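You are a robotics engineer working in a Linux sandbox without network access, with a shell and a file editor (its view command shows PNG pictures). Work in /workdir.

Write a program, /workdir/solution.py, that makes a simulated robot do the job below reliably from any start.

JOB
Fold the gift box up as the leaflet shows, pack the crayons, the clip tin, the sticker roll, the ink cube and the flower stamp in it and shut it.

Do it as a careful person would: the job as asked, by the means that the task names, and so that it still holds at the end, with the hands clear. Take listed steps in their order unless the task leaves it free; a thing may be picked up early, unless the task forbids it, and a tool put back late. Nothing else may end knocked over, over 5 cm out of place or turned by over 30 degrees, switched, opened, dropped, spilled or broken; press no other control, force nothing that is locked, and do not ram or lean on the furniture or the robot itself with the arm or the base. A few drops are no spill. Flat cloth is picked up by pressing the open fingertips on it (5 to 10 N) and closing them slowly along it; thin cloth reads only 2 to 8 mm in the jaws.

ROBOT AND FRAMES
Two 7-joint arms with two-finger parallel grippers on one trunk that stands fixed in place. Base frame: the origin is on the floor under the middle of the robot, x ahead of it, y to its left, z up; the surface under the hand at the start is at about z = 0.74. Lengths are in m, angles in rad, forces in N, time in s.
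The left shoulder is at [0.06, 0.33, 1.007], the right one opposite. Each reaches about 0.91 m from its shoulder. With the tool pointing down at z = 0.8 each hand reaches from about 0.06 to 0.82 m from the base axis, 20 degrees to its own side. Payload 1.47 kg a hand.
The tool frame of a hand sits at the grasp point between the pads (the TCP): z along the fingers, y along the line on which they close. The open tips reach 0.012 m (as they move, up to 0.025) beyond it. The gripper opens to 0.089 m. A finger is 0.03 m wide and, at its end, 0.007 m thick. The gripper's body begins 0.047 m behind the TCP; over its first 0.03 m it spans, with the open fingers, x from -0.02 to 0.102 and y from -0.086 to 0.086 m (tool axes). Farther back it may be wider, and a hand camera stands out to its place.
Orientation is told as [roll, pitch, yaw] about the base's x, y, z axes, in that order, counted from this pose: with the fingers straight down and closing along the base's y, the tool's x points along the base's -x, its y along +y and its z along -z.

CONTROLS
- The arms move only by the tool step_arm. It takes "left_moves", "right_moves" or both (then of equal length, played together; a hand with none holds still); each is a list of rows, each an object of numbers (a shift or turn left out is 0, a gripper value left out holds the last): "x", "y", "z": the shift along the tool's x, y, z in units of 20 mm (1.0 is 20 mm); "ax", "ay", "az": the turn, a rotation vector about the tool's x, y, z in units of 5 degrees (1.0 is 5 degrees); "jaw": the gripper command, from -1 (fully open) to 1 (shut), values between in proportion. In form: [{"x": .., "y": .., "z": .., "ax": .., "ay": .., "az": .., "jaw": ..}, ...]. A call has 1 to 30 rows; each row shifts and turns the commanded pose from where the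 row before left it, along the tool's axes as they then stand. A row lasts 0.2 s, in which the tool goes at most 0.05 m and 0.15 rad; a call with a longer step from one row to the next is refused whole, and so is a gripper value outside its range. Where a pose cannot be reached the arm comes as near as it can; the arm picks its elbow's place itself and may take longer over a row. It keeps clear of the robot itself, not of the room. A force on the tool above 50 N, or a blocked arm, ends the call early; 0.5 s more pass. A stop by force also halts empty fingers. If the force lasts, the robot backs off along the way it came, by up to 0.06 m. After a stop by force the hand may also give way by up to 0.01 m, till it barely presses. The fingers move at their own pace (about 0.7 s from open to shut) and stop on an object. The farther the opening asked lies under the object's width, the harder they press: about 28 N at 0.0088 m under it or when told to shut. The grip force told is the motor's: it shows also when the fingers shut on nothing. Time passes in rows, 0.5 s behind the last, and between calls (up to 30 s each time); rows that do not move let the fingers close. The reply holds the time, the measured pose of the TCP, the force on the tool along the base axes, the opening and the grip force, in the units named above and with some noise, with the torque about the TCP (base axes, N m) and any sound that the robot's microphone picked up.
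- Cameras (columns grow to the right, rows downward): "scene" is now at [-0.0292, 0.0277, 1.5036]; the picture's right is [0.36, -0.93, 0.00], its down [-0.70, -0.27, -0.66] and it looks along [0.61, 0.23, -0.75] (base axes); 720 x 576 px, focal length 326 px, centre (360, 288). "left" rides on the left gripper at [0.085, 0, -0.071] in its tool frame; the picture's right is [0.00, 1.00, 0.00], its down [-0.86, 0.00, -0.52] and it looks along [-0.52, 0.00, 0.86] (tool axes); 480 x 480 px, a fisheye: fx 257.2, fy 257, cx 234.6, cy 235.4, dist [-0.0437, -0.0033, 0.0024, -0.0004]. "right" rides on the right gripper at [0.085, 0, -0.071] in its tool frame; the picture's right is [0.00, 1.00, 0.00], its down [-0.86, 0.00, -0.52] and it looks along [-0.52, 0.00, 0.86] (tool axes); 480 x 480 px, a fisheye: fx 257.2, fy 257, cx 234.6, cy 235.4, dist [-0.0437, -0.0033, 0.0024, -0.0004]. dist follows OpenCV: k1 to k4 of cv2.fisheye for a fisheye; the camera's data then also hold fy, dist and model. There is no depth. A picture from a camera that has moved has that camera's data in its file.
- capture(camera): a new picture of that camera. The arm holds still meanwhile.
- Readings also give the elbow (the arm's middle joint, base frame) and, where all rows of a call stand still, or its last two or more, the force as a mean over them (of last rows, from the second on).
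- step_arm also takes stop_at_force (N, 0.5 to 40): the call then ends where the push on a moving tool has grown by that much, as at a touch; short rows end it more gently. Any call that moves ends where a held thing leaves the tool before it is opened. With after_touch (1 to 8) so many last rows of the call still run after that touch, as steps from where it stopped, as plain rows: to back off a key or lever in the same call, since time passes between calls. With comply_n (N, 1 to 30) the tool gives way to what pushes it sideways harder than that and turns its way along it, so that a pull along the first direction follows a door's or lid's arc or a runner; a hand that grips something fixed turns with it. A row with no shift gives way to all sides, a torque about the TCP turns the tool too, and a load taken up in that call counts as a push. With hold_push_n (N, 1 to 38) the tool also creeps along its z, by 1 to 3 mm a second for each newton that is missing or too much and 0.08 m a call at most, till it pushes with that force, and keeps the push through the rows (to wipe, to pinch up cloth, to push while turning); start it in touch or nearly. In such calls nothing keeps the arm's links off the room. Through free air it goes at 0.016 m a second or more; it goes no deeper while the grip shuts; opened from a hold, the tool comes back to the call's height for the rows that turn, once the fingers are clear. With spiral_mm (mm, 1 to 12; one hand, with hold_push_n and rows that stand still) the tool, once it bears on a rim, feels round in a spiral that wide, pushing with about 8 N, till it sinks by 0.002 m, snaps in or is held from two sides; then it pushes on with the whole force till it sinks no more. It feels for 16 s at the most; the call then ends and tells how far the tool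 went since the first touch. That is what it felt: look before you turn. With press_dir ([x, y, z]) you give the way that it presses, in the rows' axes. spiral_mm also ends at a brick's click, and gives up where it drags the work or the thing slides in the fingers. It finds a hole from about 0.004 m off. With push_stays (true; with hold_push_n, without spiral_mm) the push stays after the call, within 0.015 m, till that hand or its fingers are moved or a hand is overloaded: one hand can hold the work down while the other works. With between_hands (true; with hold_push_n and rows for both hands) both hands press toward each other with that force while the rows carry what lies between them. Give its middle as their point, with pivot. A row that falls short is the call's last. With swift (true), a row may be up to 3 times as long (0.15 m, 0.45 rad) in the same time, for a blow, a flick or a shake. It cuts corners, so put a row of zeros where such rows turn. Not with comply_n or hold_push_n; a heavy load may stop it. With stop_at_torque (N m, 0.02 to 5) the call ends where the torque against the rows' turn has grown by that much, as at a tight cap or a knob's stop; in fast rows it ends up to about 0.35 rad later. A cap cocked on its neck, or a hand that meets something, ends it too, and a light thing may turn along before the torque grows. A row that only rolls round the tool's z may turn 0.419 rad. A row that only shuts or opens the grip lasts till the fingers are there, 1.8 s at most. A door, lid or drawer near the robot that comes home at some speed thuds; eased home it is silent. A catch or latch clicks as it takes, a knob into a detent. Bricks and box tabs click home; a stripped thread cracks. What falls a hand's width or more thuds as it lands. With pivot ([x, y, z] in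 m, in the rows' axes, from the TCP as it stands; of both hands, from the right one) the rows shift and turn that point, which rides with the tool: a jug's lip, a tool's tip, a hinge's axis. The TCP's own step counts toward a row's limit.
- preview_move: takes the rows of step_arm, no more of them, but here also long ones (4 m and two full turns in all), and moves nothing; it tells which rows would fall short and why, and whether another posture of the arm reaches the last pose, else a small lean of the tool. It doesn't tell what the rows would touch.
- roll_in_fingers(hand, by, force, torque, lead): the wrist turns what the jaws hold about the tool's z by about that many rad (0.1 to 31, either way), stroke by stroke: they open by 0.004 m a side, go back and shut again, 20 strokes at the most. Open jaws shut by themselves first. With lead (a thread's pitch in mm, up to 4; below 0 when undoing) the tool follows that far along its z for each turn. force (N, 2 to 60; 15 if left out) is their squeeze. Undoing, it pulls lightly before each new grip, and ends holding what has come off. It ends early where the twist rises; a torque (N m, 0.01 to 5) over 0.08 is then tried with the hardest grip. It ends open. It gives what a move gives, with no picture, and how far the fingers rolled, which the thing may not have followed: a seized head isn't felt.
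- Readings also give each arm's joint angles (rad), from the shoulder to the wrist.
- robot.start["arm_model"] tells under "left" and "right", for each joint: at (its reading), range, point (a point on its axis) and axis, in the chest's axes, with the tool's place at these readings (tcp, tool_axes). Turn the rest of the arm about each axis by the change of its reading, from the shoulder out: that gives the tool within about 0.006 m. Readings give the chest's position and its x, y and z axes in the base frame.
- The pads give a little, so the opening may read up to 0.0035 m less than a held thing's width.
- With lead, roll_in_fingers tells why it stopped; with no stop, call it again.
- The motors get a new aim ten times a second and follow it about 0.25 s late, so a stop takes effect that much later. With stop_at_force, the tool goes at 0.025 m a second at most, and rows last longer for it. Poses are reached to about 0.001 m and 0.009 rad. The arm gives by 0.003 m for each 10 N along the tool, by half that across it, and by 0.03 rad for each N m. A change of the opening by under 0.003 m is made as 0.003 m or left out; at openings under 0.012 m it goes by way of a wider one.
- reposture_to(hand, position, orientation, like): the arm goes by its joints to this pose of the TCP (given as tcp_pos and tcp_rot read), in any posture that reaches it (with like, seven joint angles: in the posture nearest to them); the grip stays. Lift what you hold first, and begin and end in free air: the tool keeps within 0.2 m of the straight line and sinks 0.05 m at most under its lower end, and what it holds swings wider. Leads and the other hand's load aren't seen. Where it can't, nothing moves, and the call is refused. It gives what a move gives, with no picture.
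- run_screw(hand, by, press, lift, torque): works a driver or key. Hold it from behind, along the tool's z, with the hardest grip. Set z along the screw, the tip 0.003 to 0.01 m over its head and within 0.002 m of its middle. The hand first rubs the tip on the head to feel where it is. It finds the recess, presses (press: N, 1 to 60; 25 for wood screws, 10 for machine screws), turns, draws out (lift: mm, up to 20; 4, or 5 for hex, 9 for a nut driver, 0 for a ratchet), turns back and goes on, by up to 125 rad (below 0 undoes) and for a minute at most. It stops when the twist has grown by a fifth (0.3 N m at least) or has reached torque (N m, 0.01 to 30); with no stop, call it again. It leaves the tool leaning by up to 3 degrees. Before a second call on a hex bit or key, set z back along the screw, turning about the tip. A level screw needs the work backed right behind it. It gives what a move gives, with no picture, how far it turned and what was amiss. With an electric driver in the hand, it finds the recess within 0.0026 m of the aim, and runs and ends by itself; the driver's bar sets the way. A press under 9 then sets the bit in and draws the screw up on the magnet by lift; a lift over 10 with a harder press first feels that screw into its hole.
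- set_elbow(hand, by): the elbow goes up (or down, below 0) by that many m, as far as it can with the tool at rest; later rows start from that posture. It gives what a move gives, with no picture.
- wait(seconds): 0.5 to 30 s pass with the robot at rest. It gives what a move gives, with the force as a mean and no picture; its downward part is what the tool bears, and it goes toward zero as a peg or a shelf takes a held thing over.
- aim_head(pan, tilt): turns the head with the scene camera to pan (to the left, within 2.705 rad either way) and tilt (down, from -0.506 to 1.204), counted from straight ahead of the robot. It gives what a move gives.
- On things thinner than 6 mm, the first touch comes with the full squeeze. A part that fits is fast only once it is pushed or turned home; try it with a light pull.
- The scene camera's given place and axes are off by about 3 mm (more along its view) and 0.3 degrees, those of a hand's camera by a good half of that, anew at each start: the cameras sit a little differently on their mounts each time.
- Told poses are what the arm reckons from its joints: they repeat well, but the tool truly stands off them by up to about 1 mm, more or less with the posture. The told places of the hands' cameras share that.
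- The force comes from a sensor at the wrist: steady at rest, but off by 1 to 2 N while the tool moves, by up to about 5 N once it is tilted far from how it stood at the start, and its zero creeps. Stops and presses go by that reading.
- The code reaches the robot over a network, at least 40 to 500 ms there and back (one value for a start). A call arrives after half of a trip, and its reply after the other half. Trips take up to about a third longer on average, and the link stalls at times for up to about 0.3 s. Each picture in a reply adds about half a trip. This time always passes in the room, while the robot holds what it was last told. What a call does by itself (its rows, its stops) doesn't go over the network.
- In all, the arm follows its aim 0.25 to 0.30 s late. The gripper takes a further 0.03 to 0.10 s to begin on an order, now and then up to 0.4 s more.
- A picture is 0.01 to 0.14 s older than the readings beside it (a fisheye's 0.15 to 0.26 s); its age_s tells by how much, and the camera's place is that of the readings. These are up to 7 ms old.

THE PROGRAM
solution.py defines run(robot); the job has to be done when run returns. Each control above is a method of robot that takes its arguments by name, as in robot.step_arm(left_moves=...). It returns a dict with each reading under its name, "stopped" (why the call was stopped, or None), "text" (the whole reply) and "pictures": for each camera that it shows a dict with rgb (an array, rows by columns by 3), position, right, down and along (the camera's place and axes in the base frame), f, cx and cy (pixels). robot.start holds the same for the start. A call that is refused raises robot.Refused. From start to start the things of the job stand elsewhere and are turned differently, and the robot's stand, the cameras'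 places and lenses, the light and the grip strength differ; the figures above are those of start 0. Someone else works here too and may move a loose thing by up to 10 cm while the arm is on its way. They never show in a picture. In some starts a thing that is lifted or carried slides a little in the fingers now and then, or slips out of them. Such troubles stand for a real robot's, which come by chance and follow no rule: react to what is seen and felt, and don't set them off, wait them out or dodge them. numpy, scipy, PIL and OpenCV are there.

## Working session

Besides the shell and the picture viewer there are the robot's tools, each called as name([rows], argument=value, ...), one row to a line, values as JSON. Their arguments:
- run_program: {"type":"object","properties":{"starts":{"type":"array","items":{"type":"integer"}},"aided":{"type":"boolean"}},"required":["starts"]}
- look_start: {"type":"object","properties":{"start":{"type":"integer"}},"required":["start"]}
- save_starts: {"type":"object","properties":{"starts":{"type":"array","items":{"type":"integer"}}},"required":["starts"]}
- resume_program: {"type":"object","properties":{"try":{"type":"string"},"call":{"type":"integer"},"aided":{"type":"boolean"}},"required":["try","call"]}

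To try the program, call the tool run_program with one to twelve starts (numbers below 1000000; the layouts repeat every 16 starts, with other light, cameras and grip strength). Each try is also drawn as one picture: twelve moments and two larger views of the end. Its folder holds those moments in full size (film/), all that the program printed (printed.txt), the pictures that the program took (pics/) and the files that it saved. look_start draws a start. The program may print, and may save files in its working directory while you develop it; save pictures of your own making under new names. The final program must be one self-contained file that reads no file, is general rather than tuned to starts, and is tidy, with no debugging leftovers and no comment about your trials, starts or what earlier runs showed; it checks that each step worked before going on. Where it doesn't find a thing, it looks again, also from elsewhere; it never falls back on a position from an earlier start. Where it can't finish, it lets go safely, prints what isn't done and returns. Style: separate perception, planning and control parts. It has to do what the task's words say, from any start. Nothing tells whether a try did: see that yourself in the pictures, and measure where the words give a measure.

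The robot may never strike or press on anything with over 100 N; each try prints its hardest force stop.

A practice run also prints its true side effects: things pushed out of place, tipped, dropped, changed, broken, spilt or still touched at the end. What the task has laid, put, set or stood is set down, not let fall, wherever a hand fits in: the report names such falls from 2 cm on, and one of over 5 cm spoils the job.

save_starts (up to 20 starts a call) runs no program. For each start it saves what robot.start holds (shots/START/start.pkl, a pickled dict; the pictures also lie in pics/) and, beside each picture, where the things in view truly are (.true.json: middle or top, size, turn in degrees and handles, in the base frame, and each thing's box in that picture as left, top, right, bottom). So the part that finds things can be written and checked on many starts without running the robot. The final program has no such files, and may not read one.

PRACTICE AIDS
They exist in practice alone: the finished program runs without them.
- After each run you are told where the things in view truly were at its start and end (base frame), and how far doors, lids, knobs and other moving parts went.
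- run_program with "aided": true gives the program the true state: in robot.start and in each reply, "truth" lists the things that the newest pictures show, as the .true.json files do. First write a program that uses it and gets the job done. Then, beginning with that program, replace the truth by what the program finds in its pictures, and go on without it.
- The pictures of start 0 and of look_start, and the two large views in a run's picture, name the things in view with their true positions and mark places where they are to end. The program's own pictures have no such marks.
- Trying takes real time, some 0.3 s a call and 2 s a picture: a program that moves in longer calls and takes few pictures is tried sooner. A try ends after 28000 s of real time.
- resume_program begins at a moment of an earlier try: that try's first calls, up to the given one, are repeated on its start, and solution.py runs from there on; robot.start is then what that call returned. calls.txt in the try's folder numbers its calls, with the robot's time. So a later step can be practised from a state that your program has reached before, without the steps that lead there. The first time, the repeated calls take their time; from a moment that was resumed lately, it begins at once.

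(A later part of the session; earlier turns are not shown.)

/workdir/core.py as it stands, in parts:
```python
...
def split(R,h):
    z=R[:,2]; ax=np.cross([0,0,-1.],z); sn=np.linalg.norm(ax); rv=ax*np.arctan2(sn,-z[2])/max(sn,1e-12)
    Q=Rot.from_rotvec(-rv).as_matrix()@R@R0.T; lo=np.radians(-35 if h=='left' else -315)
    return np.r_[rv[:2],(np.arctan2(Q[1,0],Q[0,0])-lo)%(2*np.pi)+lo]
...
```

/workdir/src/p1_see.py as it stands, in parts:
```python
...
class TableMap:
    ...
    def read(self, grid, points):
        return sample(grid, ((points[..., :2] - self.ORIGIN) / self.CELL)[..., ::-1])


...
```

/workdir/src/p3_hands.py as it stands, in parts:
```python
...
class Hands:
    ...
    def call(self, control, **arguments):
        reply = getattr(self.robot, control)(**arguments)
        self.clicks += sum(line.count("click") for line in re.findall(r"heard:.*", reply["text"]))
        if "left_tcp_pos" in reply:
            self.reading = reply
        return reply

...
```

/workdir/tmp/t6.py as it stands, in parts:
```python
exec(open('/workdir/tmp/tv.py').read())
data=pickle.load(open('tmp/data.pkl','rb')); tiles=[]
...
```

```bash
cd /workdir; cut -c1-230 runs/050_start15/log.txt | sed 's/eL[BF]=8[0-9] //g'
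```

```text
== STEP 0 lay the box out from call 0 t=0
#1 survey<lay_out |l 389.6,399.3,380.1 F 0.3,0.1,-0.5 o88.8 |r 389.8,-280.7,380.5 F 0.0,0.3,-0.2 o88.8 |  box 594,256 y-28 t0
#2 reposture<survey |  box 594,256 y-28 t0
#3 reposture<survey |  box 594,256 y-28 t0
#4 survey<lay_out |  box 594,256 y-28 t0
  FIND crayons 0.76 [459.  10. 177.] err [-1.  6.] 0 z [0.744, 0.762] tilt 0
  FIND clip tin 0.69 [ 417. -142.    0.] err [-1.  5.] 4 z [0.744, 0.762] tilt 0
  FIND sticker roll 0.72 [505. -65.   0.] err [-1.  6.] -1 z [0.744, 0.763] tilt 0
  FIND ink cube 0.85 [ 506. -140.   84.] err [-2.  6.] -1 z [0.744, 0.763] tilt 0
  FIND flower stamp 0.82 [414. -67.   9.] err [-2.  5.] 0 z [0.744, 0.764] tilt 0
#6 lay_out<f |l -1.1,116.5,87.4 F -0.1,0.3,-0.1 o0.0 |r 2.4,-119.0,85.4 F 0.3,0.1,0.1 o0.0 |  box 5,-4 y0 t0
#8 press<slide |l 0.8,113.7,6.9 F -0.2,0.2,0.0 o0.0 |r 0.2,-113.3,6.0 F 0.4,0.2,0.3 o0.0 |  box 5,-4 y0 t0
#9 press<slide |l 0.6,113.7,4.6 F 2.7,0.2,7.1 o0.0 |r -0.2,-114.0,3.6 F 0.7,0.7,9.2 o0.0 |  box 5,-4 y-0 t0
#10 slide<lay_out |l -224.0,-5.2,4.3 F 4.6,4.8,13.7 o0.0 |r -84.9,-191.6,3.8 F 4.4,0.6,10.1 o0.0 |  box -113,-73 y20 t0
#11 lift<slide |l -223.1,-5.7,75.3 F -0.1,0.3,0.0 o0.0 |r -84.8,-191.7,74.4 F 0.1,0.0,0.2 o0.0 |  box -114,-73 y20 t0
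#12 lay_out<f |l -20.7,230.1,150.3 F 0.1,0.2,-0.1 o0.0 |  box 20,2 y-8 t0
#13 look<lay_out |r 40.0,-86.7,208.9 F 0.1,0.0,0.2 o88.4 |  box 20,2 y-8 t0
#15 look<lay_out |r 45.4,-51.8,195.2 F 0.2,0.0,0.2 o88.4 |  box 20,2 y-8 t0
#17 look<lay_out |r 0.0,-149.8,200.4 F 0.2,0.1,0.2 o88.8 |  box 20,2 y-8 t0
  LOOK lay the box out views 3 err [-0.3 -1.3  0. ] sup 0.98 0.9s mount [ 1.3  1.5 -0.3 -0.1  0.1  0. ]
== STEP 1 crease the side flaps from call 18 t=36
#19 pin<crease_right |l 0.3,95.0,41.1 F 0.4,0.6,0.0 o88.8 |r -0.6,-121.2,81.8 F 0.1,-0.1,0.7 o0.0 |  box 0,0 y0 t0
#20 press<pin |r 0.3,-115.9,6.0 F 0.2,-0.1,0.0 o0.0 |  box 0,0 y0 t0
#21 press<pin |r -0.5,-116.3,3.4 F 0.3,1.3,16.3 o0.0 |  box 0,0 y0 t0
#22 crease_right<crease_sides |l -0.0,95.6,6.3 F 0.2,0.1,0.1 o88.8 |r -0.5,-116.4,3.4 F 0.1,1.2,16.4 o0.0 |  box 0,0 y0 t0
#23 seek<crease_right |l 0.2,95.6,4.3 F -0.0,0.3,0.0 o88.8 |r -0.4,-116.4,3.4 F 0.2,1.2,16.3 o0.0 |  box 0,0 y0 t0
#24 seek<crease_right |l 0.1,95.9,3.9 F 0.1,0.6,0.7 o88.8 |r -0.4,-116.4,3.4 F 0.2,1.2,16.3 o0.0 |  box 0,0 y0 t0
#25 seek<crease_right |l 0.5,96.4,3.2 F -2.0,0.4,4.0 o89.2 |r -0.4,-116.4,3.4 F 0.3,1.3,16.3 o0.0 |  box 0,0 y0 t0
#26 seek<crease_right |l 0.4,95.4,3.6 F -1.1,0.5,1.5 o88.8 |r -0.4,-116.4,3.4 F 0.3,1.3,16.4 o0.0 |  box 0,0 y0 t0
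#27 crease_right<crease_sides |l 1.2,89.5,3.6 F 1.2,4.4,0.2 o88.8 |r -0.5,-116.6,3.4 F 0.1,0.5,16.6 o0.0 |  box 0,0 y0 t0
#28 seek<crease_right |l 1.2,89.4,3.5 F 0.1,5.6,0.7 o88.8 |r -0.5,-116.7,3.4 F 0.0,0.5,16.7 o0.0 |  box 0,0 y0 t0
#29 crease_right<crease_sides |l 2.3,92.0,66.7 F 0.1,0.1,0.1 o88.8 |r -0.5,-117.4,3.6 F -0.6,-1.2,17.5 o0.0 | SR=6 box 0,-1 y-0 t6
#30 crease_left<crease_sides |l 0.3,118.9,34.5 F 0.1,0.1,0.1 o88.8 |r -0.5,-117.4,3.6 F -0.4,-0.9,17.1 o0.0 | SR=6 box 0,-1 y-0 t6
#31 crease_left<crease_sides |l -0.3,44.8,164.6 F -0.4,-2.2,0.1 o3.2 |r -0.4,-118.0,5.6 F -1.8,-3.7,21.2 o0.0 | B=11 SL=2 SR=39 box 0,-32 y0 t48
#32 crease_left<crease_sides |l 0.0,36.5,155.2 F 0.5,-2.0,-3.3 o3.2 |r -0.0,-117.6,5.4 F -1.6,-3.7,20.4 o0.0 | B=10 SR=40 box 1,-32 y0 t49
#33 lift<crease_left |r -0.0,-143.4,75.9 F 0.0,-0.2,-0.3 o0.0 | B=2 SL=5 SR=22 box 1,-35 y-0 t45
#34 crease_left<crease_sides |l -31.8,94.4,20.1 F 0.5,0.1,0.4 o2.7 | SL=93 SR=20 box -19,5 y8 t2
#35 crease_left<crease_sides |l 0.2,124.4,73.6 F -0.1,0.1,0.0 o44.7 | SL=45 SR=20 box 2,0 y0 t0
#36 crease_sides<f |l -19.7,230.0,150.0 F 0.1,0.3,0.1 o44.7 | SL=45 SR=20 box 2,0 y0 t0
#37 look<crease_sides |r 45.5,-47.9,184.2 F 0.0,-0.1,0.0 o88.4 | SL=45 SR=20 box 2,0 y0 t0
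#39 look<crease_sides |r 0.1,-150.7,201.0 F 0.3,0.0,0.3 o88.4 | SL=45 SR=20 box 2,0 y0 t0
  LOOK crease the side flaps views 2 err [-0.7 -1.2  0.1] sup 0.98 SL 46/45(1.0) SR 21/20(1.0) 0.5s
== STEP 2 fold the side walls up from call 40 t=85
#41 pin<fold_side |l 0.0,39.5,69.9 F 0.1,0.2,0.1 o0.0 |r -1.1,-165.6,92.2 F 0.2,-0.1,0.4 o0.0 | SL=45 SR=20 box 0,0 y0 t0
#42 press<pin |l 1.0,39.3,4.7 F 0.1,0.3,0.3 o0.0 | SL=45 SR=20 box 0,0 y0 t0
#43 press<pin |l 0.8,39.3,3.1 F 3.0,-2.5,19.5 o0.0 | SL=45 SR=20 box 0,0 y0 t0
#44 fold_side<fold_sides |l 0.7,39.4,3.1 F 2.7,-2.1,19.7 o0.0 |r -0.8,-146.4,3.4 F 0.2,0.0,0.4 o0.0 | SL=45 SR=20 box 0,0 y0 t0
#45 fold_side<fold_sides |l 0.7,40.5,3.2 F 2.0,-0.4,19.8 o0.0 |r -0.3,-61.3,17.9 F 2.6,-6.8,11.4 o0.0 | SL=45 SR=152 eRB=-50 eRF=-50 box 0,1 y0 t0
#46 fold_side<fold_sides |l 0.7,40.6,3.2 F 1.6,-0.1,20.2 o0.0 |r -0.5,-125.3,70.8 F 0.3,-0.4,0.1 o0.0 | SL=45 SR=81 eRB=-23 eRF=-23 box 0,1 y0 t0
#47 lift<fold_side |l 1.0,40.4,83.1 F -0.1,0.3,0.1 o0.0 | SL=45 SR=81 eRB=-23 eRF=-23 box 0,1 y0 t0
#48 pin<fold_side |l 0.7,159.3,79.5 F 0.1,0.1,0.0 o0.0 |r -0.3,-40.1,69.8 F 0.2,-0.2,0.3 o0.0 | SL=45 SR=81 eRB=-23 eRF=-23 box 0,1 y0 t0
#49 press<pin |r -0.2,-40.0,6.3 F 0.2,-0.1,0.2 o0.0 | SL=45 SR=81 eRB=-23 eRF=-23 box 0,1 y0 t0
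#50 press<pin |r -0.4,-40.5,2.9 F 0.1,1.1,16.1 o0.0 | SL=45 SR=81 eRB=-23 eRF=-23 box 0,1 y0 t0
#51 fold_side<fold_sides |l 1.0,138.6,13.3 F 0.3,0.3,0.1 o0.0 |r -0.4,-40.5,2.9 F 0.1,1.0,16.2 o0.0 | SL=45 SR=81 eRB=-23 eRF=-23 box 0,1 y0 t0
#52 fold_side<fold_sides |l 1.3,60.9,15.0 F 5.8,7.3,12.5 o0.0 |r -0.4,-41.3,3.0 F -0.4,-0.4,16.7 o0.0 | SL=159 SR=81 eLB=-73 eLF=-73 eRB=-23 eRF=-23 box 0,0 y0 t0
#53 fold_side<fold_sides |l 0.3,123.9,69.8 F 0.1,-0.1,0.1 o0.0 |r -0.4,-41.3,3.0 F -0.1,-0.2,16.6 o0.0 | SL=83 SR=81 eLB=-34 eLF=-34 eRB=-23 eRF=-23 box 0,0 y0 t0
#54 lift<fold_side |r -0.9,-41.5,84.3 F 0.4,-0.1,0.0 o0.0 | SL=83 SR=81 eLB=-34 eLF=-34 eRB=-23 eRF=-23 box -0,-0 y0 t0
#55 fold_sides<f |l -20.2,229.2,149.5 F 0.0,0.4,0.2 o0.0 | SL=83 SR=81 eLB=-34 eRB=-23 eRF=-23 box -0,-0 y0 t0
#56 look<fold_sides |r 45.2,-48.6,185.1 F 0.2,-0.2,0.2 o88.4 | SL=83 SR=81 eLB=-34 eLF=-34 eRB=-23 eRF=-23 box -0,-0 y0 t0
#58 look<fold_sides |r -0.4,-150.7,201.2 F 0.4,-0.1,0.5 o88.4 | SL=83 SR=81 eLB=-34 eLF=-34 eRB=-23 eRF=-23 box -0,-0 y0 t0
  LOOK fold the side walls up views 2 err [-0.5 -1.5  0.4] sup 0.89 SL 85/83(0.9) SR 82/81(0.5) eLF -33/-34(1.0) eLB -35/-34(1.0) eRF -21/-23(0.7) eRB -23/-23(0.5) 2.4s
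== STEP 3 fold the left ears in from call 59 t=130
#60 pin<fold_left_ears |l -59.3,149.3,89.8 F -0.1,0.3,0.1 o0.0 |r 0.6,-44.2,83.7 F 0.3,0.0,0.3 o0.0 | SL=83 SR=81 eLF=-34 eRB=-23 eRF=-23 box 0,0 y0 t0
#61 press<pin |r 0.1,-40.4,7.4 F 0.2,0.0,0.3 o0.0 | SL=83 SR=81 eLF=-34 eRB=-23 eRF=-23 box 0,0 y0 t0
#62 press<pin |r -0.6,-41.3,3.0 F 0.7,0.2,14.9 o0.0 | SL=83 SR=81 eLF=-34 eRB=-23 eRF=-23 box 0,0 y0 t0
#63 crimp_ear<crimp_ears |l -73.1,146.1,8.8 F -0.1,0.2,0.2 o0.0 |r -0.6,-41.3,3.0 F 0.7,0.3,15.0 o0.0 | SL=83 SR=81 eLF=-34 eRB=-23 eRF=-23 box 0,0 y0 t0
#64 crimp_ear<crimp_ears |l -45.4,83.1,11.8 F 0.0,0.0,-0.6 o17.2 |r 2.3,-44.0,3.0 F 0.9,-3.4,16.6 o0.0 | SL=89 SR=81 eLF=156 eRB=-23 eRF=-23 box 5,-3 y-2 t0
#65 crimp_ear<crimp_ears |l -92.7,89.7,71.8 F 0.1,0.3,0.2 o44.1 |r 2.2,-43.9,3.0 F 1.3,-3.2,16.5 o0.0 | SL=84 SR=80 eRB=-23 eRF=-23 box 5,-3 y-2 t0
#66 crimp_ear<crimp_ears |l 74.2,146.2,9.7 F -0.2,0.1,0.2 o0.0 |r 2.2,-43.9,3.0 F 1.1,-3.1,16.6 o0.0 | SL=84 SR=80 eLB=-34 eRB=-23 eRF=-23 box 5,-3 y-2 t0
#67 crimp_ear<crimp_ears |l 46.2,85.5,11.5 F -0.2,-0.2,0.2 o12.8 |r 2.2,-43.8,3.0 F 1.2,-3.1,16.4 o0.0 | SL=85 SR=80 eLB=171 eRB=-23 eRF=-23 box 5,-3 y-2 t0
#68 crimp_ear<crimp_ears |l 92.7,90.5,72.2 F 0.0,0.3,-0.3 o43.7 |r 2.2,-43.6,3.0 F 1.4,-2.2,15.9 o0.0 | SL=82 SR=80 eRB=-23 eRF=-23 box 5,-3 y-2 t0
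#69 lift<fold_left_ears |r 2.8,-44.0,84.7 F 0.2,-0.2,0.2 o0.0 | SL=82 SR=80 eRB=-23 eRF=-23 box 5,-3 y-2 t0
#70 fold_left_ears<f |l -20.6,229.8,150.3 F -0.1,0.4,0.0 o43.7 | SL=82 SR=80 eRB=-23 eRF=-23 box 5,-3 y-2 t0
#71 look<fold_left_ears |r 45.5,-47.8,185.0 F 0.3,-0.1,0.2 o88.4 | SL=82 SR=80 eRB=-23 eRF=-23 box 5,-3 y-2 t0
#73 look<fold_left_ears |r 0.1,-150.5,201.1 F 0.5,-0.2,0.4 o88.4 | SL=82 SR=80 eRB=-23 eRF=-23 box 5,-3 y-2 t0
  LOOK fold the left ears in views 2 err [-0.6 -1.4  0.1] sup 0.84 SL 84/82(0.9) eLF 82/82(0.6) eLB 91/89(0.8) 0.5s
== STEP 4 fold the right ears in from call 74 t=170
#75 hold_left_wall<fold_right_ears |l 10.2,91.6,72.2 F -0.1,0.5,0.0 o37.6 | SL=82 SR=80 box 0,0 y0 t0
#76 hold_left_wall<fold_right_ears |l 10.5,90.8,16.1 F 0.1,0.4,0.1 o37.6 | SL=82 SR=80 box 0,0 y0 t0
#77 hold_left_wall<fold_right_ears |l 10.5,91.3,16.9 F -1.1,0.6,3.0 o2.7 | SL=90 SR=80 box -0,-0 y-0 t0
#78 look<fold_right_ears |l 10.6,91.3,16.7 F -1.0,0.7,3.4 o2.7 |r 0.1,-149.5,201.1 F 0.3,-0.1,0.3 o88.4 | SL=90 SR=80 box -0,-0 y-0 t0
  LOOK fold the right ears in views 1 err [-0.5 -1.8  0.1] sup 0.72 0.2s
#80 crimp_ear<crimp_ears |r -74.4,-149.8,21.9 F 0.3,-0.2,0.4 o0.0 | SL=90 SR=80 eRF=-23 box 0,-0 y-0 t0
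#81 crimp_ear<crimp_ears |l 11.2,92.0,16.8 F 1.1,1.9,4.6 o3.2 |r -47.1,-84.2,13.0 F -1.2,-1.0,0.3 o17.6 | SL=90 SR=89 eRF=157 box 2,1 y1 t0
#82 crimp_ear<crimp_ears |r -92.5,-90.6,73.7 F 0.4,0.0,0.4 o44.1 | SL=90 SR=81 eRF=81 box 0,-0 y-0 t0
#83 crimp_ear<crimp_ears |l 10.7,91.2,16.6 F -1.0,-0.5,3.3 o2.7 |r 73.5,-147.8,10.6 F 0.3,-0.1,0.5 o0.0 | SL=90 SR=81 eRB=-23 box 0,0 y0 t0
#84 crimp_ear<crimp_ears |l 10.2,91.4,16.5 F -0.8,2.1,2.2 o3.2 |r 46.1,-86.8,13.3 F 1.7,-1.2,0.1 o12.8 | SL=90 SR=89 eRB=164 eRF=81 box -2,0 y-1 t0
#85 crimp_ear<crimp_ears |r 92.5,-91.2,73.1 F 0.4,-0.1,0.0 o44.3 | SL=90 SR=81 eRB=85 box 0,0 y0 t0
#86 fold_right_ears<f |r 93.0,-90.9,105.2 F 0.1,-0.2,0.6 o44.3 | SL=90 SR=81 eRB=85 box 0,0 y0 t0
#87 look<fold_right_ears |l 10.6,91.1,16.5 F -0.2,0.6,5.0 o2.7 |r -50.7,-117.2,170.5 F 0.3,-0.2,0.3 o88.8 | SL=90 eRB=85 eRF=81 box -0,-0 y-0 t0
#89 look<fold_right_ears |l 10.8,91.2,16.5 F -1.1,0.2,3.3 o2.7 |r -0.1,-149.8,201.5 F 0.4,0.0,0.3 o88.8 | SL=90 eRB=85 eRF=81 box -0,-0 y-0 t0
  LOOK fold the right ears in views 2 err [-0.4 -1.9  0.2] sup 0.77 SR 83/81(0.0) eRF 82/81(0.6) eRB 87/85(0.6) 2.1s
== STEP 5 fold and latch the front wall from call 90 t=206
#91 raise_front<fold_front |r -51.8,-115.7,154.1 F 0.2,0.0,0.4 o12.0 | SL=90 SR=81 eRB=85 eRF=81 box 0,0 y0 t0
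#92 raise_front<fold_front |r -60.4,-109.4,131.0 F -0.1,0.1,0.3 o0.0 | SL=90 SR=81 eRB=85 eRF=81 box 0,0 y0 t0
#93 raise_front<fold_front |l 14.7,91.2,29.6 F -0.7,-0.0,2.5 o2.7 |r -178.6,6.4,74.2 F 0.3,-0.3,0.4 o0.0 | B=11 SL=90 eRF=81 box 2,0 y-0 t12
#94 raise_front<fold_front |r -158.0,7.3,29.6 F -2.3,-0.5,0.4 o0.0 | B=10 F=3 SL=90 eRF=81 box 3,0 y0 t12
#95 raise_front<fold_front |l 10.9,91.1,16.6 F 1.7,-0.2,6.2 o3.2 |r -74.7,3.8,86.4 F -0.7,-0.7,1.1 o0.0 | F=88 I=4 SL=90 SR=79 T=5 eLF=90 eRF=89 box 1,-0 y0 t0
#96 roll_over<fold_front |l 11.7,91.4,16.4 F 2.6,-0.2,2.9 o3.2 |r -51.9,1.8,63.3 F 0.8,-0.3,6.3 o40.7 | F=91 I=18 SL=90 SR=80 T=50 eLF=94 eRF=98 box 3,-0 y1 t0
#97 roll_over<fold_front |r -56.4,3.0,19.1 F -0.7,0.2,0.5 o29.6 | F=91 I=47 SL=90 SR=90 T=98 eLF=92 eRF=92 box 2,-0 y1 t0
    !! stopped in row 8 (right hand): the held thing left the tool; the commanded pose is now the measured one
#98 roll_over<fold_front |l 11.6,91.5,16.4 F -1.4,-1.3,7.7 o3.2 |r -56.6,2.9,16.5 F -0.4,1.8,6.3 o29.2 | F=91 I=49 SL=90 SR=90 T=98 eLF=92 eRF=92 box 2,0 y1 t0
#99 roll_over<fold_front |l 11.4,91.6,16.4 F -0.8,-0.7,6.2 o3.2 |r -59.8,0.8,14.0 F 2.3,1.8,2.8 o30.9 | F=90 I=55 SL=90 SR=90 T=98 eLF=90 eRF=90 box 1,0 y0 t0
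#100 roll_over<fold_front |l 10.8,91.5,16.7 F -0.7,-0.9,6.2 o2.7 |r -67.3,0.9,15.6 F 2.0,1.1,4.0 o11.5 | F=90 I=106 SL=90 SR=88 T=70 eLF=90 eRF=90 box 0,0 y-0 t0
#101 bear<latch_front |l 10.8,91.5,16.7 F -0.6,-0.8,5.3 o2.7 |r -67.6,0.9,15.3 F 1.8,0.9,12.6 o10.5 | F=90 I=108 SL=90 SR=88 T=70 eLF=90 eRF=90 box 0,0 y-0 t0
#102 latch_front<fold_front |l -66.6,73.3,78.9 F 0.3,0.3,0.2 o0.0 |r -67.8,1.0,15.2 F 1.9,0.8,12.3 o10.5 | F=90 I=109 SL=88 SR=88 T=70 eLF=90 eRB=85 eRF=90 box 1,0 y-0 t0
#103 press<latch_front |l -66.6,58.4,50.8 F 0.5,0.7,1.6 o0.0 |r -67.8,1.0,15.3 F 1.8,0.5,12.3 o10.5 | F=90 I=109 SL=88 SR=88 T=70 eLF=90 eRB=85 eRF=90 box 1,0 y-0 t0
#104 press<latch_front |l -66.2,58.4,48.1 F 1.5,-0.0,9.3 o0.0 |r -68.3,0.8,13.8 F 1.8,1.8,9.8 o9.7 | F=90 I=98 SL=89 SR=89 T=82 eLF=90 eRB=85 eRF=90 box 0,0 y0 t0
    !! heard: click, click
#105 latch_front<fold_front |l -66.8,58.4,47.9 F -0.4,0.2,9.2 o0.0 |r -69.0,0.2,13.0 F 0.3,-0.2,0.1 o14.1 | F=90 I=95 SL=89 SR=89 T=84 eLF=90 eRB=85 eRF=90 box -0,-0 y-0 t0
#106 bear<latch_front |l -66.7,58.3,47.6 F 0.8,-0.6,16.0 o0.0 | F=90 I=94 SL=89 SR=89 T=85 eLF=90 eRB=85 eRF=90 box -0,-0 y-0 t0
#107 latch_front<fold_front |l -67.1,58.7,47.9 F 0.3,0.2,16.5 o0.0 |r -68.3,-15.3,75.7 F 0.2,-0.3,0.3 o30.0 | F=90 I=94 SL=89 SR=89 T=85 eLF=90 eRB=85 eRF=90 box -0,-0 y-0 t0
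#108 lift<latch_front |l -67.0,98.5,108.0 F 0.2,0.2,0.1 o0.0 | F=89 I=94 SL=89 SR=89 T=85 eLF=90 eRB=85 eRF=90 box -0,-0 y-0 t0
#109 fold_front<f |l -26.1,210.5,144.5 F 0.2,0.2,0.1 o0.0 |r -9.1,-127.7,173.3 F 0.4,-0.2,0.4 o81.7 | F=89 I=94 SL=89 SR=89 T=85 eLF=90 eRB=85 eRF=90 box -0,-0 y-0 t0
#110 fold_front<f |l -19.6,229.5,150.2 F 0.2,0.3,0.1 o0.0 |r 0.5,-148.5,197.0 F 0.7,0.0,0.2 o88.8 | F=89 I=94 SL=89 SR=89 T=85 eLF=90 eRB=85 eRF=90 box -0,-0 y-0 t0
#111 look<fold_front |r 0.3,-149.6,199.8 F 0.4,0.0,0.4 o88.8 | F=89 I=94 SL=89 SR=89 T=85 eLF=90 eRB=85 eRF=90 box -0,-0 y-0 t0
#113 look<fold_front |r 45.7,-52.2,194.7 F 0.5,-0.2,0.4 o88.8 | F=89 I=94 SL=89 SR=89 T=85 eRB=85 eRF=90 box -0,-1 y-0 t0
  LOOK fold and latch the front wall views 2 err [-0.7 -1.5  0.3] sup 0.78 F 88/89(0.7) 0.5s
== STEP 6 fold back wall, wings and tuck from call 114 t=266
#115 raise_lid<fold_lid |l -68.4,74.6,88.9 F -0.4,0.4,-0.1 o39.9 |r 80.1,-150.2,199.5 F 0.2,-0.4,0.2 o88.8 | F=89 I=94 SL=89 SR=89 T=85 eLF=90 eRB=85 eRF=90 box -0,0 y0 t0
#116 raise_lid<fold_lid |l -68.2,47.1,20.1 F 0.2,0.2,0.0 o39.9 | F=89 I=94 SL=89 SR=89 T=85 eLF=90 eRF=90 box 0,0 y0 t0
#117 raise_lid<fold_lid |l -68.3,47.0,20.3 F -0.1,0.4,0.3 o9.7 | F=90 I=95 SL=89 SR=89 T=86 eLF=90 eRF=90 box -1,0 y0 t0
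#118 raise_lid<fold_lid |l -72.8,47.2,20.1 F 0.0,0.0,0.1 o9.7 |r 146.1,-148.1,50.5 F 0.4,-0.3,0.4 o88.8 | F=90 I=95 SL=89 T=85 eLF=90 eRB=85 eRF=90 box -2,0 y0 t11
#119 raise_lid<fold_lid |r 145.9,-124.7,22.2 F 0.4,-0.4,0.5 o88.8 | F=90 I=95 SL=89 T=85 eLF=90 eRB=85 eRF=90 box -2,0 y0 t11
#120 raise_lid<fold_lid |l -67.5,47.1,19.5 F -2.3,1.0,6.5 o9.7 |r 28.7,-119.2,99.1 F 1.7,-1.2,0.7 o88.8 | F=90 I=95 SL=89 SR=89 T=86 eLF=90 eRB=89 eRF=90 wR=4 box -1,0 y-1 t1
#121 fold_lid<f |l -67.0,47.0,19.5 F -1.8,0.2,6.1 o9.7 |r 72.1,-92.2,152.1 F 1.6,-0.2,0.3 o3.2 | F=90 I=95 Lid=4 SL=89 T=86 eLF=90 eRF=90 box -0,-0 y-1 t1
#122 bear<fold_lid |l -67.1,46.9,19.5 F -1.2,0.2,5.5 o9.7 |r 71.8,-88.4,138.4 F 1.6,-0.8,3.2 o3.2 | F=90 I=95 Lid=4 SL=89 T=86 eLF=90 eRF=90 box -0,-0 y-1 t0
#123 take_tuck<fold_lid |l 71.6,67.6,233.8 F 0.1,0.2,-0.1 o50.0 |r 71.4,-88.4,138.3 F 1.5,-0.2,3.5 o2.7 | B=85 Lid=5 SR=89 T=85 eRB=89 eRF=90 box -3,-0 y-0 t0
#124 take_tuck<fold_lid |l 72.5,50.4,190.9 F 0.2,1.6,0.1 o3.2 |r 71.4,-88.5,138.3 F 0.9,-1.0,3.9 o2.7 | B=85 Lid=5 SR=89 eRB=89 eRF=90 box -4,-1 y-0 t0
#125 bear<take_tuck |l 72.3,50.1,188.8 F 0.6,2.3,3.8 o3.2 |r 71.2,-88.3,138.2 F 0.9,-0.9,3.6 o2.7 | B=85 Lid=5 SR=89 eRB=89 eRF=90 box -4,-1 y-0 t0
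#126 fold_lid<f |l 72.3,49.0,188.7 F 1.1,1.5,3.4 o3.2 |r 71.5,-118.7,140.7 F -0.3,-0.8,0.6 o3.2 | B=84 Lid=6 SL=89 SR=89 eRB=89 box -5,-2 y-0 t0
#127 fold_wing<fold_lid |l 72.0,50.0,188.4 F 0.4,3.5,3.0 o3.2 |r 42.2,-81.0,140.6 F 0.5,-4.0,0.9 o3.2 | B=81 Lid=9 SR=89 T=85 eRB=89 eRF=90 wR=103 box -8,-1 y-0 t0
#128 fold_wing<fold_lid |l 71.9,49.5,188.4 F 0.4,2.7,3.1 o3.2 |r 42.6,-98.3,140.7 F 0.6,-1.7,0.4 o3.2 | B=80 Lid=9 SR=89 eRB=89 eRF=90 wR=70 box -8,-1 y-0 t0
#129 fold_wing<fold_lid |l 72.0,48.6,188.6 F 0.7,0.8,3.6 o3.2 |r 111.5,-114.9,131.8 F 0.7,0.0,0.3 o76.4 | B=81 Lid=9 SL=89 SR=89 eRB=89 wR=62 box -9,-2 y0 t0
#130 fold_wing<fold_lid |l 72.0,48.5,188.6 F 0.6,0.5,3.5 o3.2 |r 73.1,-88.0,138.4 F 0.6,-0.1,0.4 o76.4 | B=81 Lid=9 SR=89 eRB=89 eRF=90 wR=62 box -9,-2 y0 t0
#131 fold_wing<fold_lid |l 72.2,51.4,188.3 F 1.5,4.7,2.7 o3.2 |r 71.2,-81.3,144.8 F -0.5,-4.4,0.3 o6.1 | B=79 Lid=10 SR=89 Tk=2 eRB=89 eRF=90 wR=172 box -12,-0 y0 t0
#132 fold_wing<fold_lid |l 71.6,48.6,188.2 F 0.6,0.7,3.6 o3.2 |r 70.2,-110.4,171.2 F 0.6,0.2,0.5 o60.1 | B=79 Lid=9 SL=89 SR=89 Tk=2 eRB=89 wR=92 box -13,-2 y0 t0
#133 take_tuck<fold_lid |l 71.6,48.4,188.2 F 0.7,0.1,3.7 o3.2 |r 72.8,-69.0,236.4 F 0.6,-0.5,0.0 o50.8 | B=79 Lid=9 SL=89 T=85 Tk=2 eRB=89 wR=92 box -13,-3 y-0 t0
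#134 take_tuck<fold_lid |l 72.4,48.8,188.1 F 2.4,0.6,3.0 o3.2 |r 71.8,-49.8,190.2 F -1.4,-1.0,0.4 o2.7 | B=79 Lid=8 SL=89 SR=89 Tk=2 eRB=89 wR=92 box -14,-3 y0 t0
#135 bear<take_tuck |l 72.1,48.7,188.1 F 1.6,0.3,3.1 o3.2 |r 71.5,-49.3,188.4 F 0.0,1.3,4.3 o2.7 | B=79 Lid=8 SL=89 SR=89 Tk=2 eRB=89 wR=92 box -14,-3 y0 t0
#136 fold_lid<f |l 72.7,137.8,195.7 F -0.1,0.4,0.0 o40.3 |r 72.8,-50.6,188.3 F 1.2,0.3,3.8 o2.7 | B=78 Lid=8 SL=89 SR=89 Tk=3 eRB=88 wR=92 box -14,-3 y-0 t0
#137 fold_lid<f |l 72.0,118.2,140.7 F 1.0,1.5,0.5 o3.2 |r 72.2,-50.2,188.1 F -1.1,-1.6,4.4 o2.7 | B=77 Lid=11 SL=89 SR=89 Tk=2 eRB=88 wR=92 box -15,-3 y0 t0
#138 fold_wing<fold_lid |l 41.9,77.9,140.6 F -1.5,-3.0,1.6 o3.2 |r 73.2,-48.7,187.7 F 2.2,2.9,3.5 o3.2 | B=75 Lid=14 SL=89 T=85 Tk=2 eLF=90 wL=103 wR=92 box -11,-0 y-1 t0
#139 fold_wing<fold_lid |l 43.5,96.5,140.6 F -1.4,-1.0,2.5 o3.2 |r 73.4,-49.6,187.7 F 1.7,1.4,3.7 o3.2 | B=75 Lid=14 SL=89 Tk=2 eLF=90 eRB=88 wL=70 wR=92 box -12,-1 y-1 t0
#140 fold_wing<fold_lid |l 111.6,113.6,130.4 F -0.2,0.2,-0.2 o76.4 |r 72.8,-50.1,188.2 F 1.1,0.3,4.4 o2.7 | B=77 Lid=11 SL=89 SR=89 Tk=2 eRB=88 wL=62 wR=92 box -13,-3 y-0 t0
#141 fold_wing<fold_lid |l 73.3,87.3,138.1 F -0.0,0.6,-0.2 o76.4 |r 72.9,-50.0,188.1 F 1.1,0.2,4.3 o2.7 | B=77 Lid=11 SL=89 Tk=2 eLF=90 eRB=88 wL=62 wR=92 box -14,-3 y-0 t0
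#142 fold_wing<fold_lid |l 71.6,79.5,145.4 F 0.4,3.3,0.0 o5.7 |r 72.9,-51.2,187.8 F -0.1,-2.6,4.8 o3.2 | B=75 Lid=12 SL=89 Tk=2 eLF=90 eRB=88 wL=172 wR=92 box -15,-5 y0 t0
#143 fold_wing<fold_lid |l 69.9,108.7,170.9 F -0.2,0.3,0.0 o60.1 |r 73.3,-50.9,187.8 F 1.2,-1.3,4.7 o2.7 | B=76 Lid=11 SL=89 SR=89 Tk=3 eRB=88 wL=93 wR=92 box -16,-4 y-0 t0
#144 fold_lid<f |l -18.8,239.5,253.6 F -0.4,-0.3,-0.1 o25.6 |r 73.2,-50.6,187.8 F 1.3,-0.7,4.8 o2.7 | B=76 Lid=11 SR=89 T=85 Tk=3 eRB=88 wL=93 wR=92 box -17,-4 y-0 t0
#145 fold_lid<f |r 196.6,-49.0,121.3 F 0.8,-0.5,1.4 o2.7 | B=36 Lid=4 SL=89 SR=89 Tk=103 eRB=85 wL=93 wR=92 box 0,-1 y-0 t0
#146 fold_lid<f |r 178.6,-72.3,190.0 F 0.6,-0.6,0.4 o30.0 | B=40 Lid=2 SL=89 SR=89 Tk=52 eRB=85 wL=93 wR=92 box -2,-2 y-0 t0
#147 look<fold_lid |r 21.9,-136.3,189.7 F 0.6,-0.6,0.2 o80.8 | B=40 I=94 Lid=2 SR=89 T=85 Tk=52 eRB=85 eRF=90 wR=92 box -2,-2 y-0 t0
#148 look<fold_lid |r 0.0,-148.3,197.9 F 0.3,-0.3,0.3 o88.8 | F=89 I=94 Lid=2 SR=89 T=85 Tk=52 eRB=85 eRF=90 wR=92 box -2,-1 y-0 t0
#150 look<fold_lid |r -49.6,-118.7,180.6 F 0.5,-0.5,0.4 o88.8 | B=40 F=89 I=94 SR=89 T=85 eLF=90 eRB=85 eRF=90 wR=92 box -1,-2 y-0 t0
  LOOK fold back wall, wings and tuck views 2 err [-0.9 -1.5  0.5] sup 0.66 B 42/40(0.8) Tk 56/52(1.0) wL 96/93(1.0) wR 91/92(0.6) 0.6s
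== STEP 7 pack the crayons from call 151 t=383
#152 aim_at<transfer |r 30.8,-230.5,84.4 F 0.4,-0.2,0.2 o55.6 | B=40 I=94 Lid=2 SR=89 T=85 eRB=85 eRF=90 wR=92 box -0,-0 y0 t0
  FIND crayons 0.80 [460.   0. 177.] err [ 0. -4.] 0 z [0.744, 0.762] tilt 0
#154 transfer<pack |r 31.2,-240.1,37.7 F 0.5,-0.3,0.2 o55.6 | B=40 F=89 I=94 SR=89 T=85 eRB=85 eRF=90 wR=92 box 0,0 y0 t0
#155 transfer<pack |r 32.1,-239.7,22.2 F -0.2,-0.7,2.2 o55.6 | B=40 F=89 I=94 SR=89 T=85 eRB=85 eRF=90 wR=92 box 0,0 y0 t0
    !! stopped in row 1 (right hand): the force on the tool changed by as much as was asked; the commanded pose now lies on the row's line, as far along as the tool got
#156 set_down<pack |r 31.6,-239.6,77.8 F 0.3,-0.5,0.1 o61.5 | B=40 I=94 Lid=2 SR=89 T=85 eRB=85 eRF=90 wR=92 box -0,-0 y0 t0
== TROUBLE pack the crayons Failed('the fingers come down on something beside the crayons')
== END calls 156 t=391
```

```bash
cd /workdir && tail -12 runs/050_start5/log.txt | cut -c1-230; grep LOOK runs/050_start5/log.txt; head -16 runs/050_start9/log.txt | cut -c1-200
```

```text
== STEP 4 fold the right ears in from call 72 t=168
#73 hold_left_wall<fold_right_ears |l 8.1,92.3,71.5 F -0.5,0.4,0.0 o35.2 | SL=83 SR=81 eLB=87 eLF=84 box 0,0 y0 t0
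#74 hold_left_wall<fold_right_ears |l 8.7,92.2,16.3 F -0.4,0.4,0.4 o35.2 | SL=83 SR=81 eLB=87 eLF=84 box 0,0 y0 t0
#75 hold_left_wall<fold_right_ears |l 8.7,92.2,16.3 F -0.2,0.4,0.4 o2.7 | SL=90 SR=81 eLB=87 eLF=84 box -0,1 y0 t0
#76 look<fold_right_ears |r -1.0,-148.7,202.6 F -0.2,-0.0,-0.6 o88.4 | SL=90 SR=81 eLB=87 eLF=84 box -0,1 y0 t0
  LOOK fold the right ears in views 1 err [-0.9 -0.5  0.4] sup 0.78 0.2s
#78 crimp_ear<crimp_ears |r -74.5,-148.1,23.0 F -0.5,0.1,-0.2 o0.0 | SL=90 SR=81 eLB=87 eLF=84 eRF=-25 box 0,0 y0 t0
#79 crimp_ear<crimp_ears |r -93.8,-84.9,12.1 F -1.4,-0.2,-0.5 o44.0 | SL=90 SR=85 eLB=87 eLF=84 eRF=77 box 0,-0 y0 t0
    !! right hand out of reach, approached as far as the arm can: row 13 (row 13: joint 1 at its end (1 is at the shoulder); short by 0.004 m and 0.0 rad)
    joints [0.932, -0.012, -0.798, 2.693, -0.026, 0.461, 0.007] [3.056, -1.459, -1.595, 2.037, -1.499, 1.47, -1.035]
== TROUBLE fold the right ears in Failed('a pose is out of reach')
== END calls 79 t=186
  LOOK lay the box out views 3 err [-0.9 -0.7  0.1] sup 0.99 0.9s mount [ 1.2 -0.8  0.7 -0.2  0.  -0. ]
  LOOK crease the side flaps views 2 err [-1.2 -0.3  0.3] sup 0.98 SL 47/46(1.0) SR 22/22(1.0) 0.5s
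  LOOK fold the side walls up views 2 err [-0.6 -0.6  0.3] sup 0.89 SL 84/83(0.9) SR 82/81(0.5) eLF -34/-33(1.0) eLB -34/-33(1.0) eRF -24/-25(0.8) eRB -25/-25(0.5) 2.6s
  LOOK fold the left ears in views 2 err [-0.8 -0.5  0.5] sup 0.87 SL 84/83(0.9) eLF 84/84(0.8) eLB 87/87(0.8) 0.5s
  LOOK fold the right ears in views 1 err [-0.9 -0.5  0.4] sup 0.78 0.2s
== STEP 0 lay the box out from call 0 t=0
#1 survey<lay_out |l 390.2,399.8,380.3 F 0.0,-0.2,0.1 o88.7 |r 390.4,-280.2,380.5 F -0.2,-0.1,0.2 o88.7 |  box 616,320 y4 t0
#2 reposture<survey |  box 616,320 y4 t0
#3 reposture<survey |  box 616,320 y4 t0
#4 survey<lay_out |  box 616,320 y4 t0
  FIND crayons 0.77 [452. -36. 111.] err [-2. -4.] 1 z [0.744, 0.762] tilt 0
  FIND clip tin 0.75 [609. -15.   0.] err [ 0. -4.] -4 z [0.744, 0.762] tilt 0
  FIND sticker roll 0.75 [502.  36.   0.] err [-1. -4.] 6 z [0.744, 0.763] tilt 0
  FIND ink cube 0.83 [570.  68.  18.] err [-2. -3.] 0 z [0.744, 0.763] tilt 0
  FIND flower stamp 0.82 [538. -46.  33.] err [-2. -4.] 1 z [0.744, 0.764] tilt 0
#6 lay_out<f |l 0.5,119.0,86.9 F -0.0,-0.1,0.1 o0.0 |r -3.0,-120.0,85.2 F -0.2,0.3,0.0 o0.0 |  box 3,3 y-0 t0
#8 survey<lay_out |l 389.6,400.4,367.0 F 0.1,-0.2,-0.1 o88.4 |r 390.8,-280.0,367.0 F -0.1,0.3,0.1 o88.7 |  box 616,320 y4 t0
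#9 reposture<survey |  box 616,320 y4 t0
#10 reposture<survey |  box 616,320 y4 t0
#11 survey<lay_out |  box 616,320 y4 t0
  FIND crayons 0.77 [452. -37. 111.] err [-2. -5.] 1 z [0.744, 0.762] tilt 0
```

```bash
cd /workdir && cat > tmp/sh.py <<'E'
# sheet of saved pictures: sh.py out cols run:call[,call..] ...
exec(open('/workdir/tmp/tv.py').read())
ims=[]
for a in sys.argv[3:]:
    r,c=a.split(':'); S=pickle.load(open(glob.glob('/workdir/runs/%s/shots.pkl'%r.replace('s','_start',1))[0],'rb'))
    for s in S:
        if c=='all' or str(s['n']) in c.split(','):
            im=np.ascontiguousarray(s['pic']['rgb'][...,::-1]); im=np.ascontiguousarray(cv2.resize(im,(480*im.shape[1]//im.shape[0],480))[:,-480:]); cv2.putText(im,'%s #%d %s'%(r,s['n'],s['where']),(4,14),0,0.45,(0,255,255),1); ims.append(im)
cols=int(sys.argv[2])
while len(ims)%cols: ims.append(ims[0]*0)
cv2.imwrite(sys.argv[1],np.vstack([np.hstack(ims[i:i+cols]) for i in range(0,len(ims),cols)]))
E
python3 tmp/sh.py tmp/a.png 4 050s9:7 050s1:7 050s15:7,153,79,88,149,151; ls runs/050_start5/film
```

```text
00_0s.png
01_10s.png
02_30s.png
03_44s.png
04_58s.png
05_80s.png
06_93s.png
07_112s.png
08_126s.png
09_145s.png
10_174s.png
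11_186s.png
```

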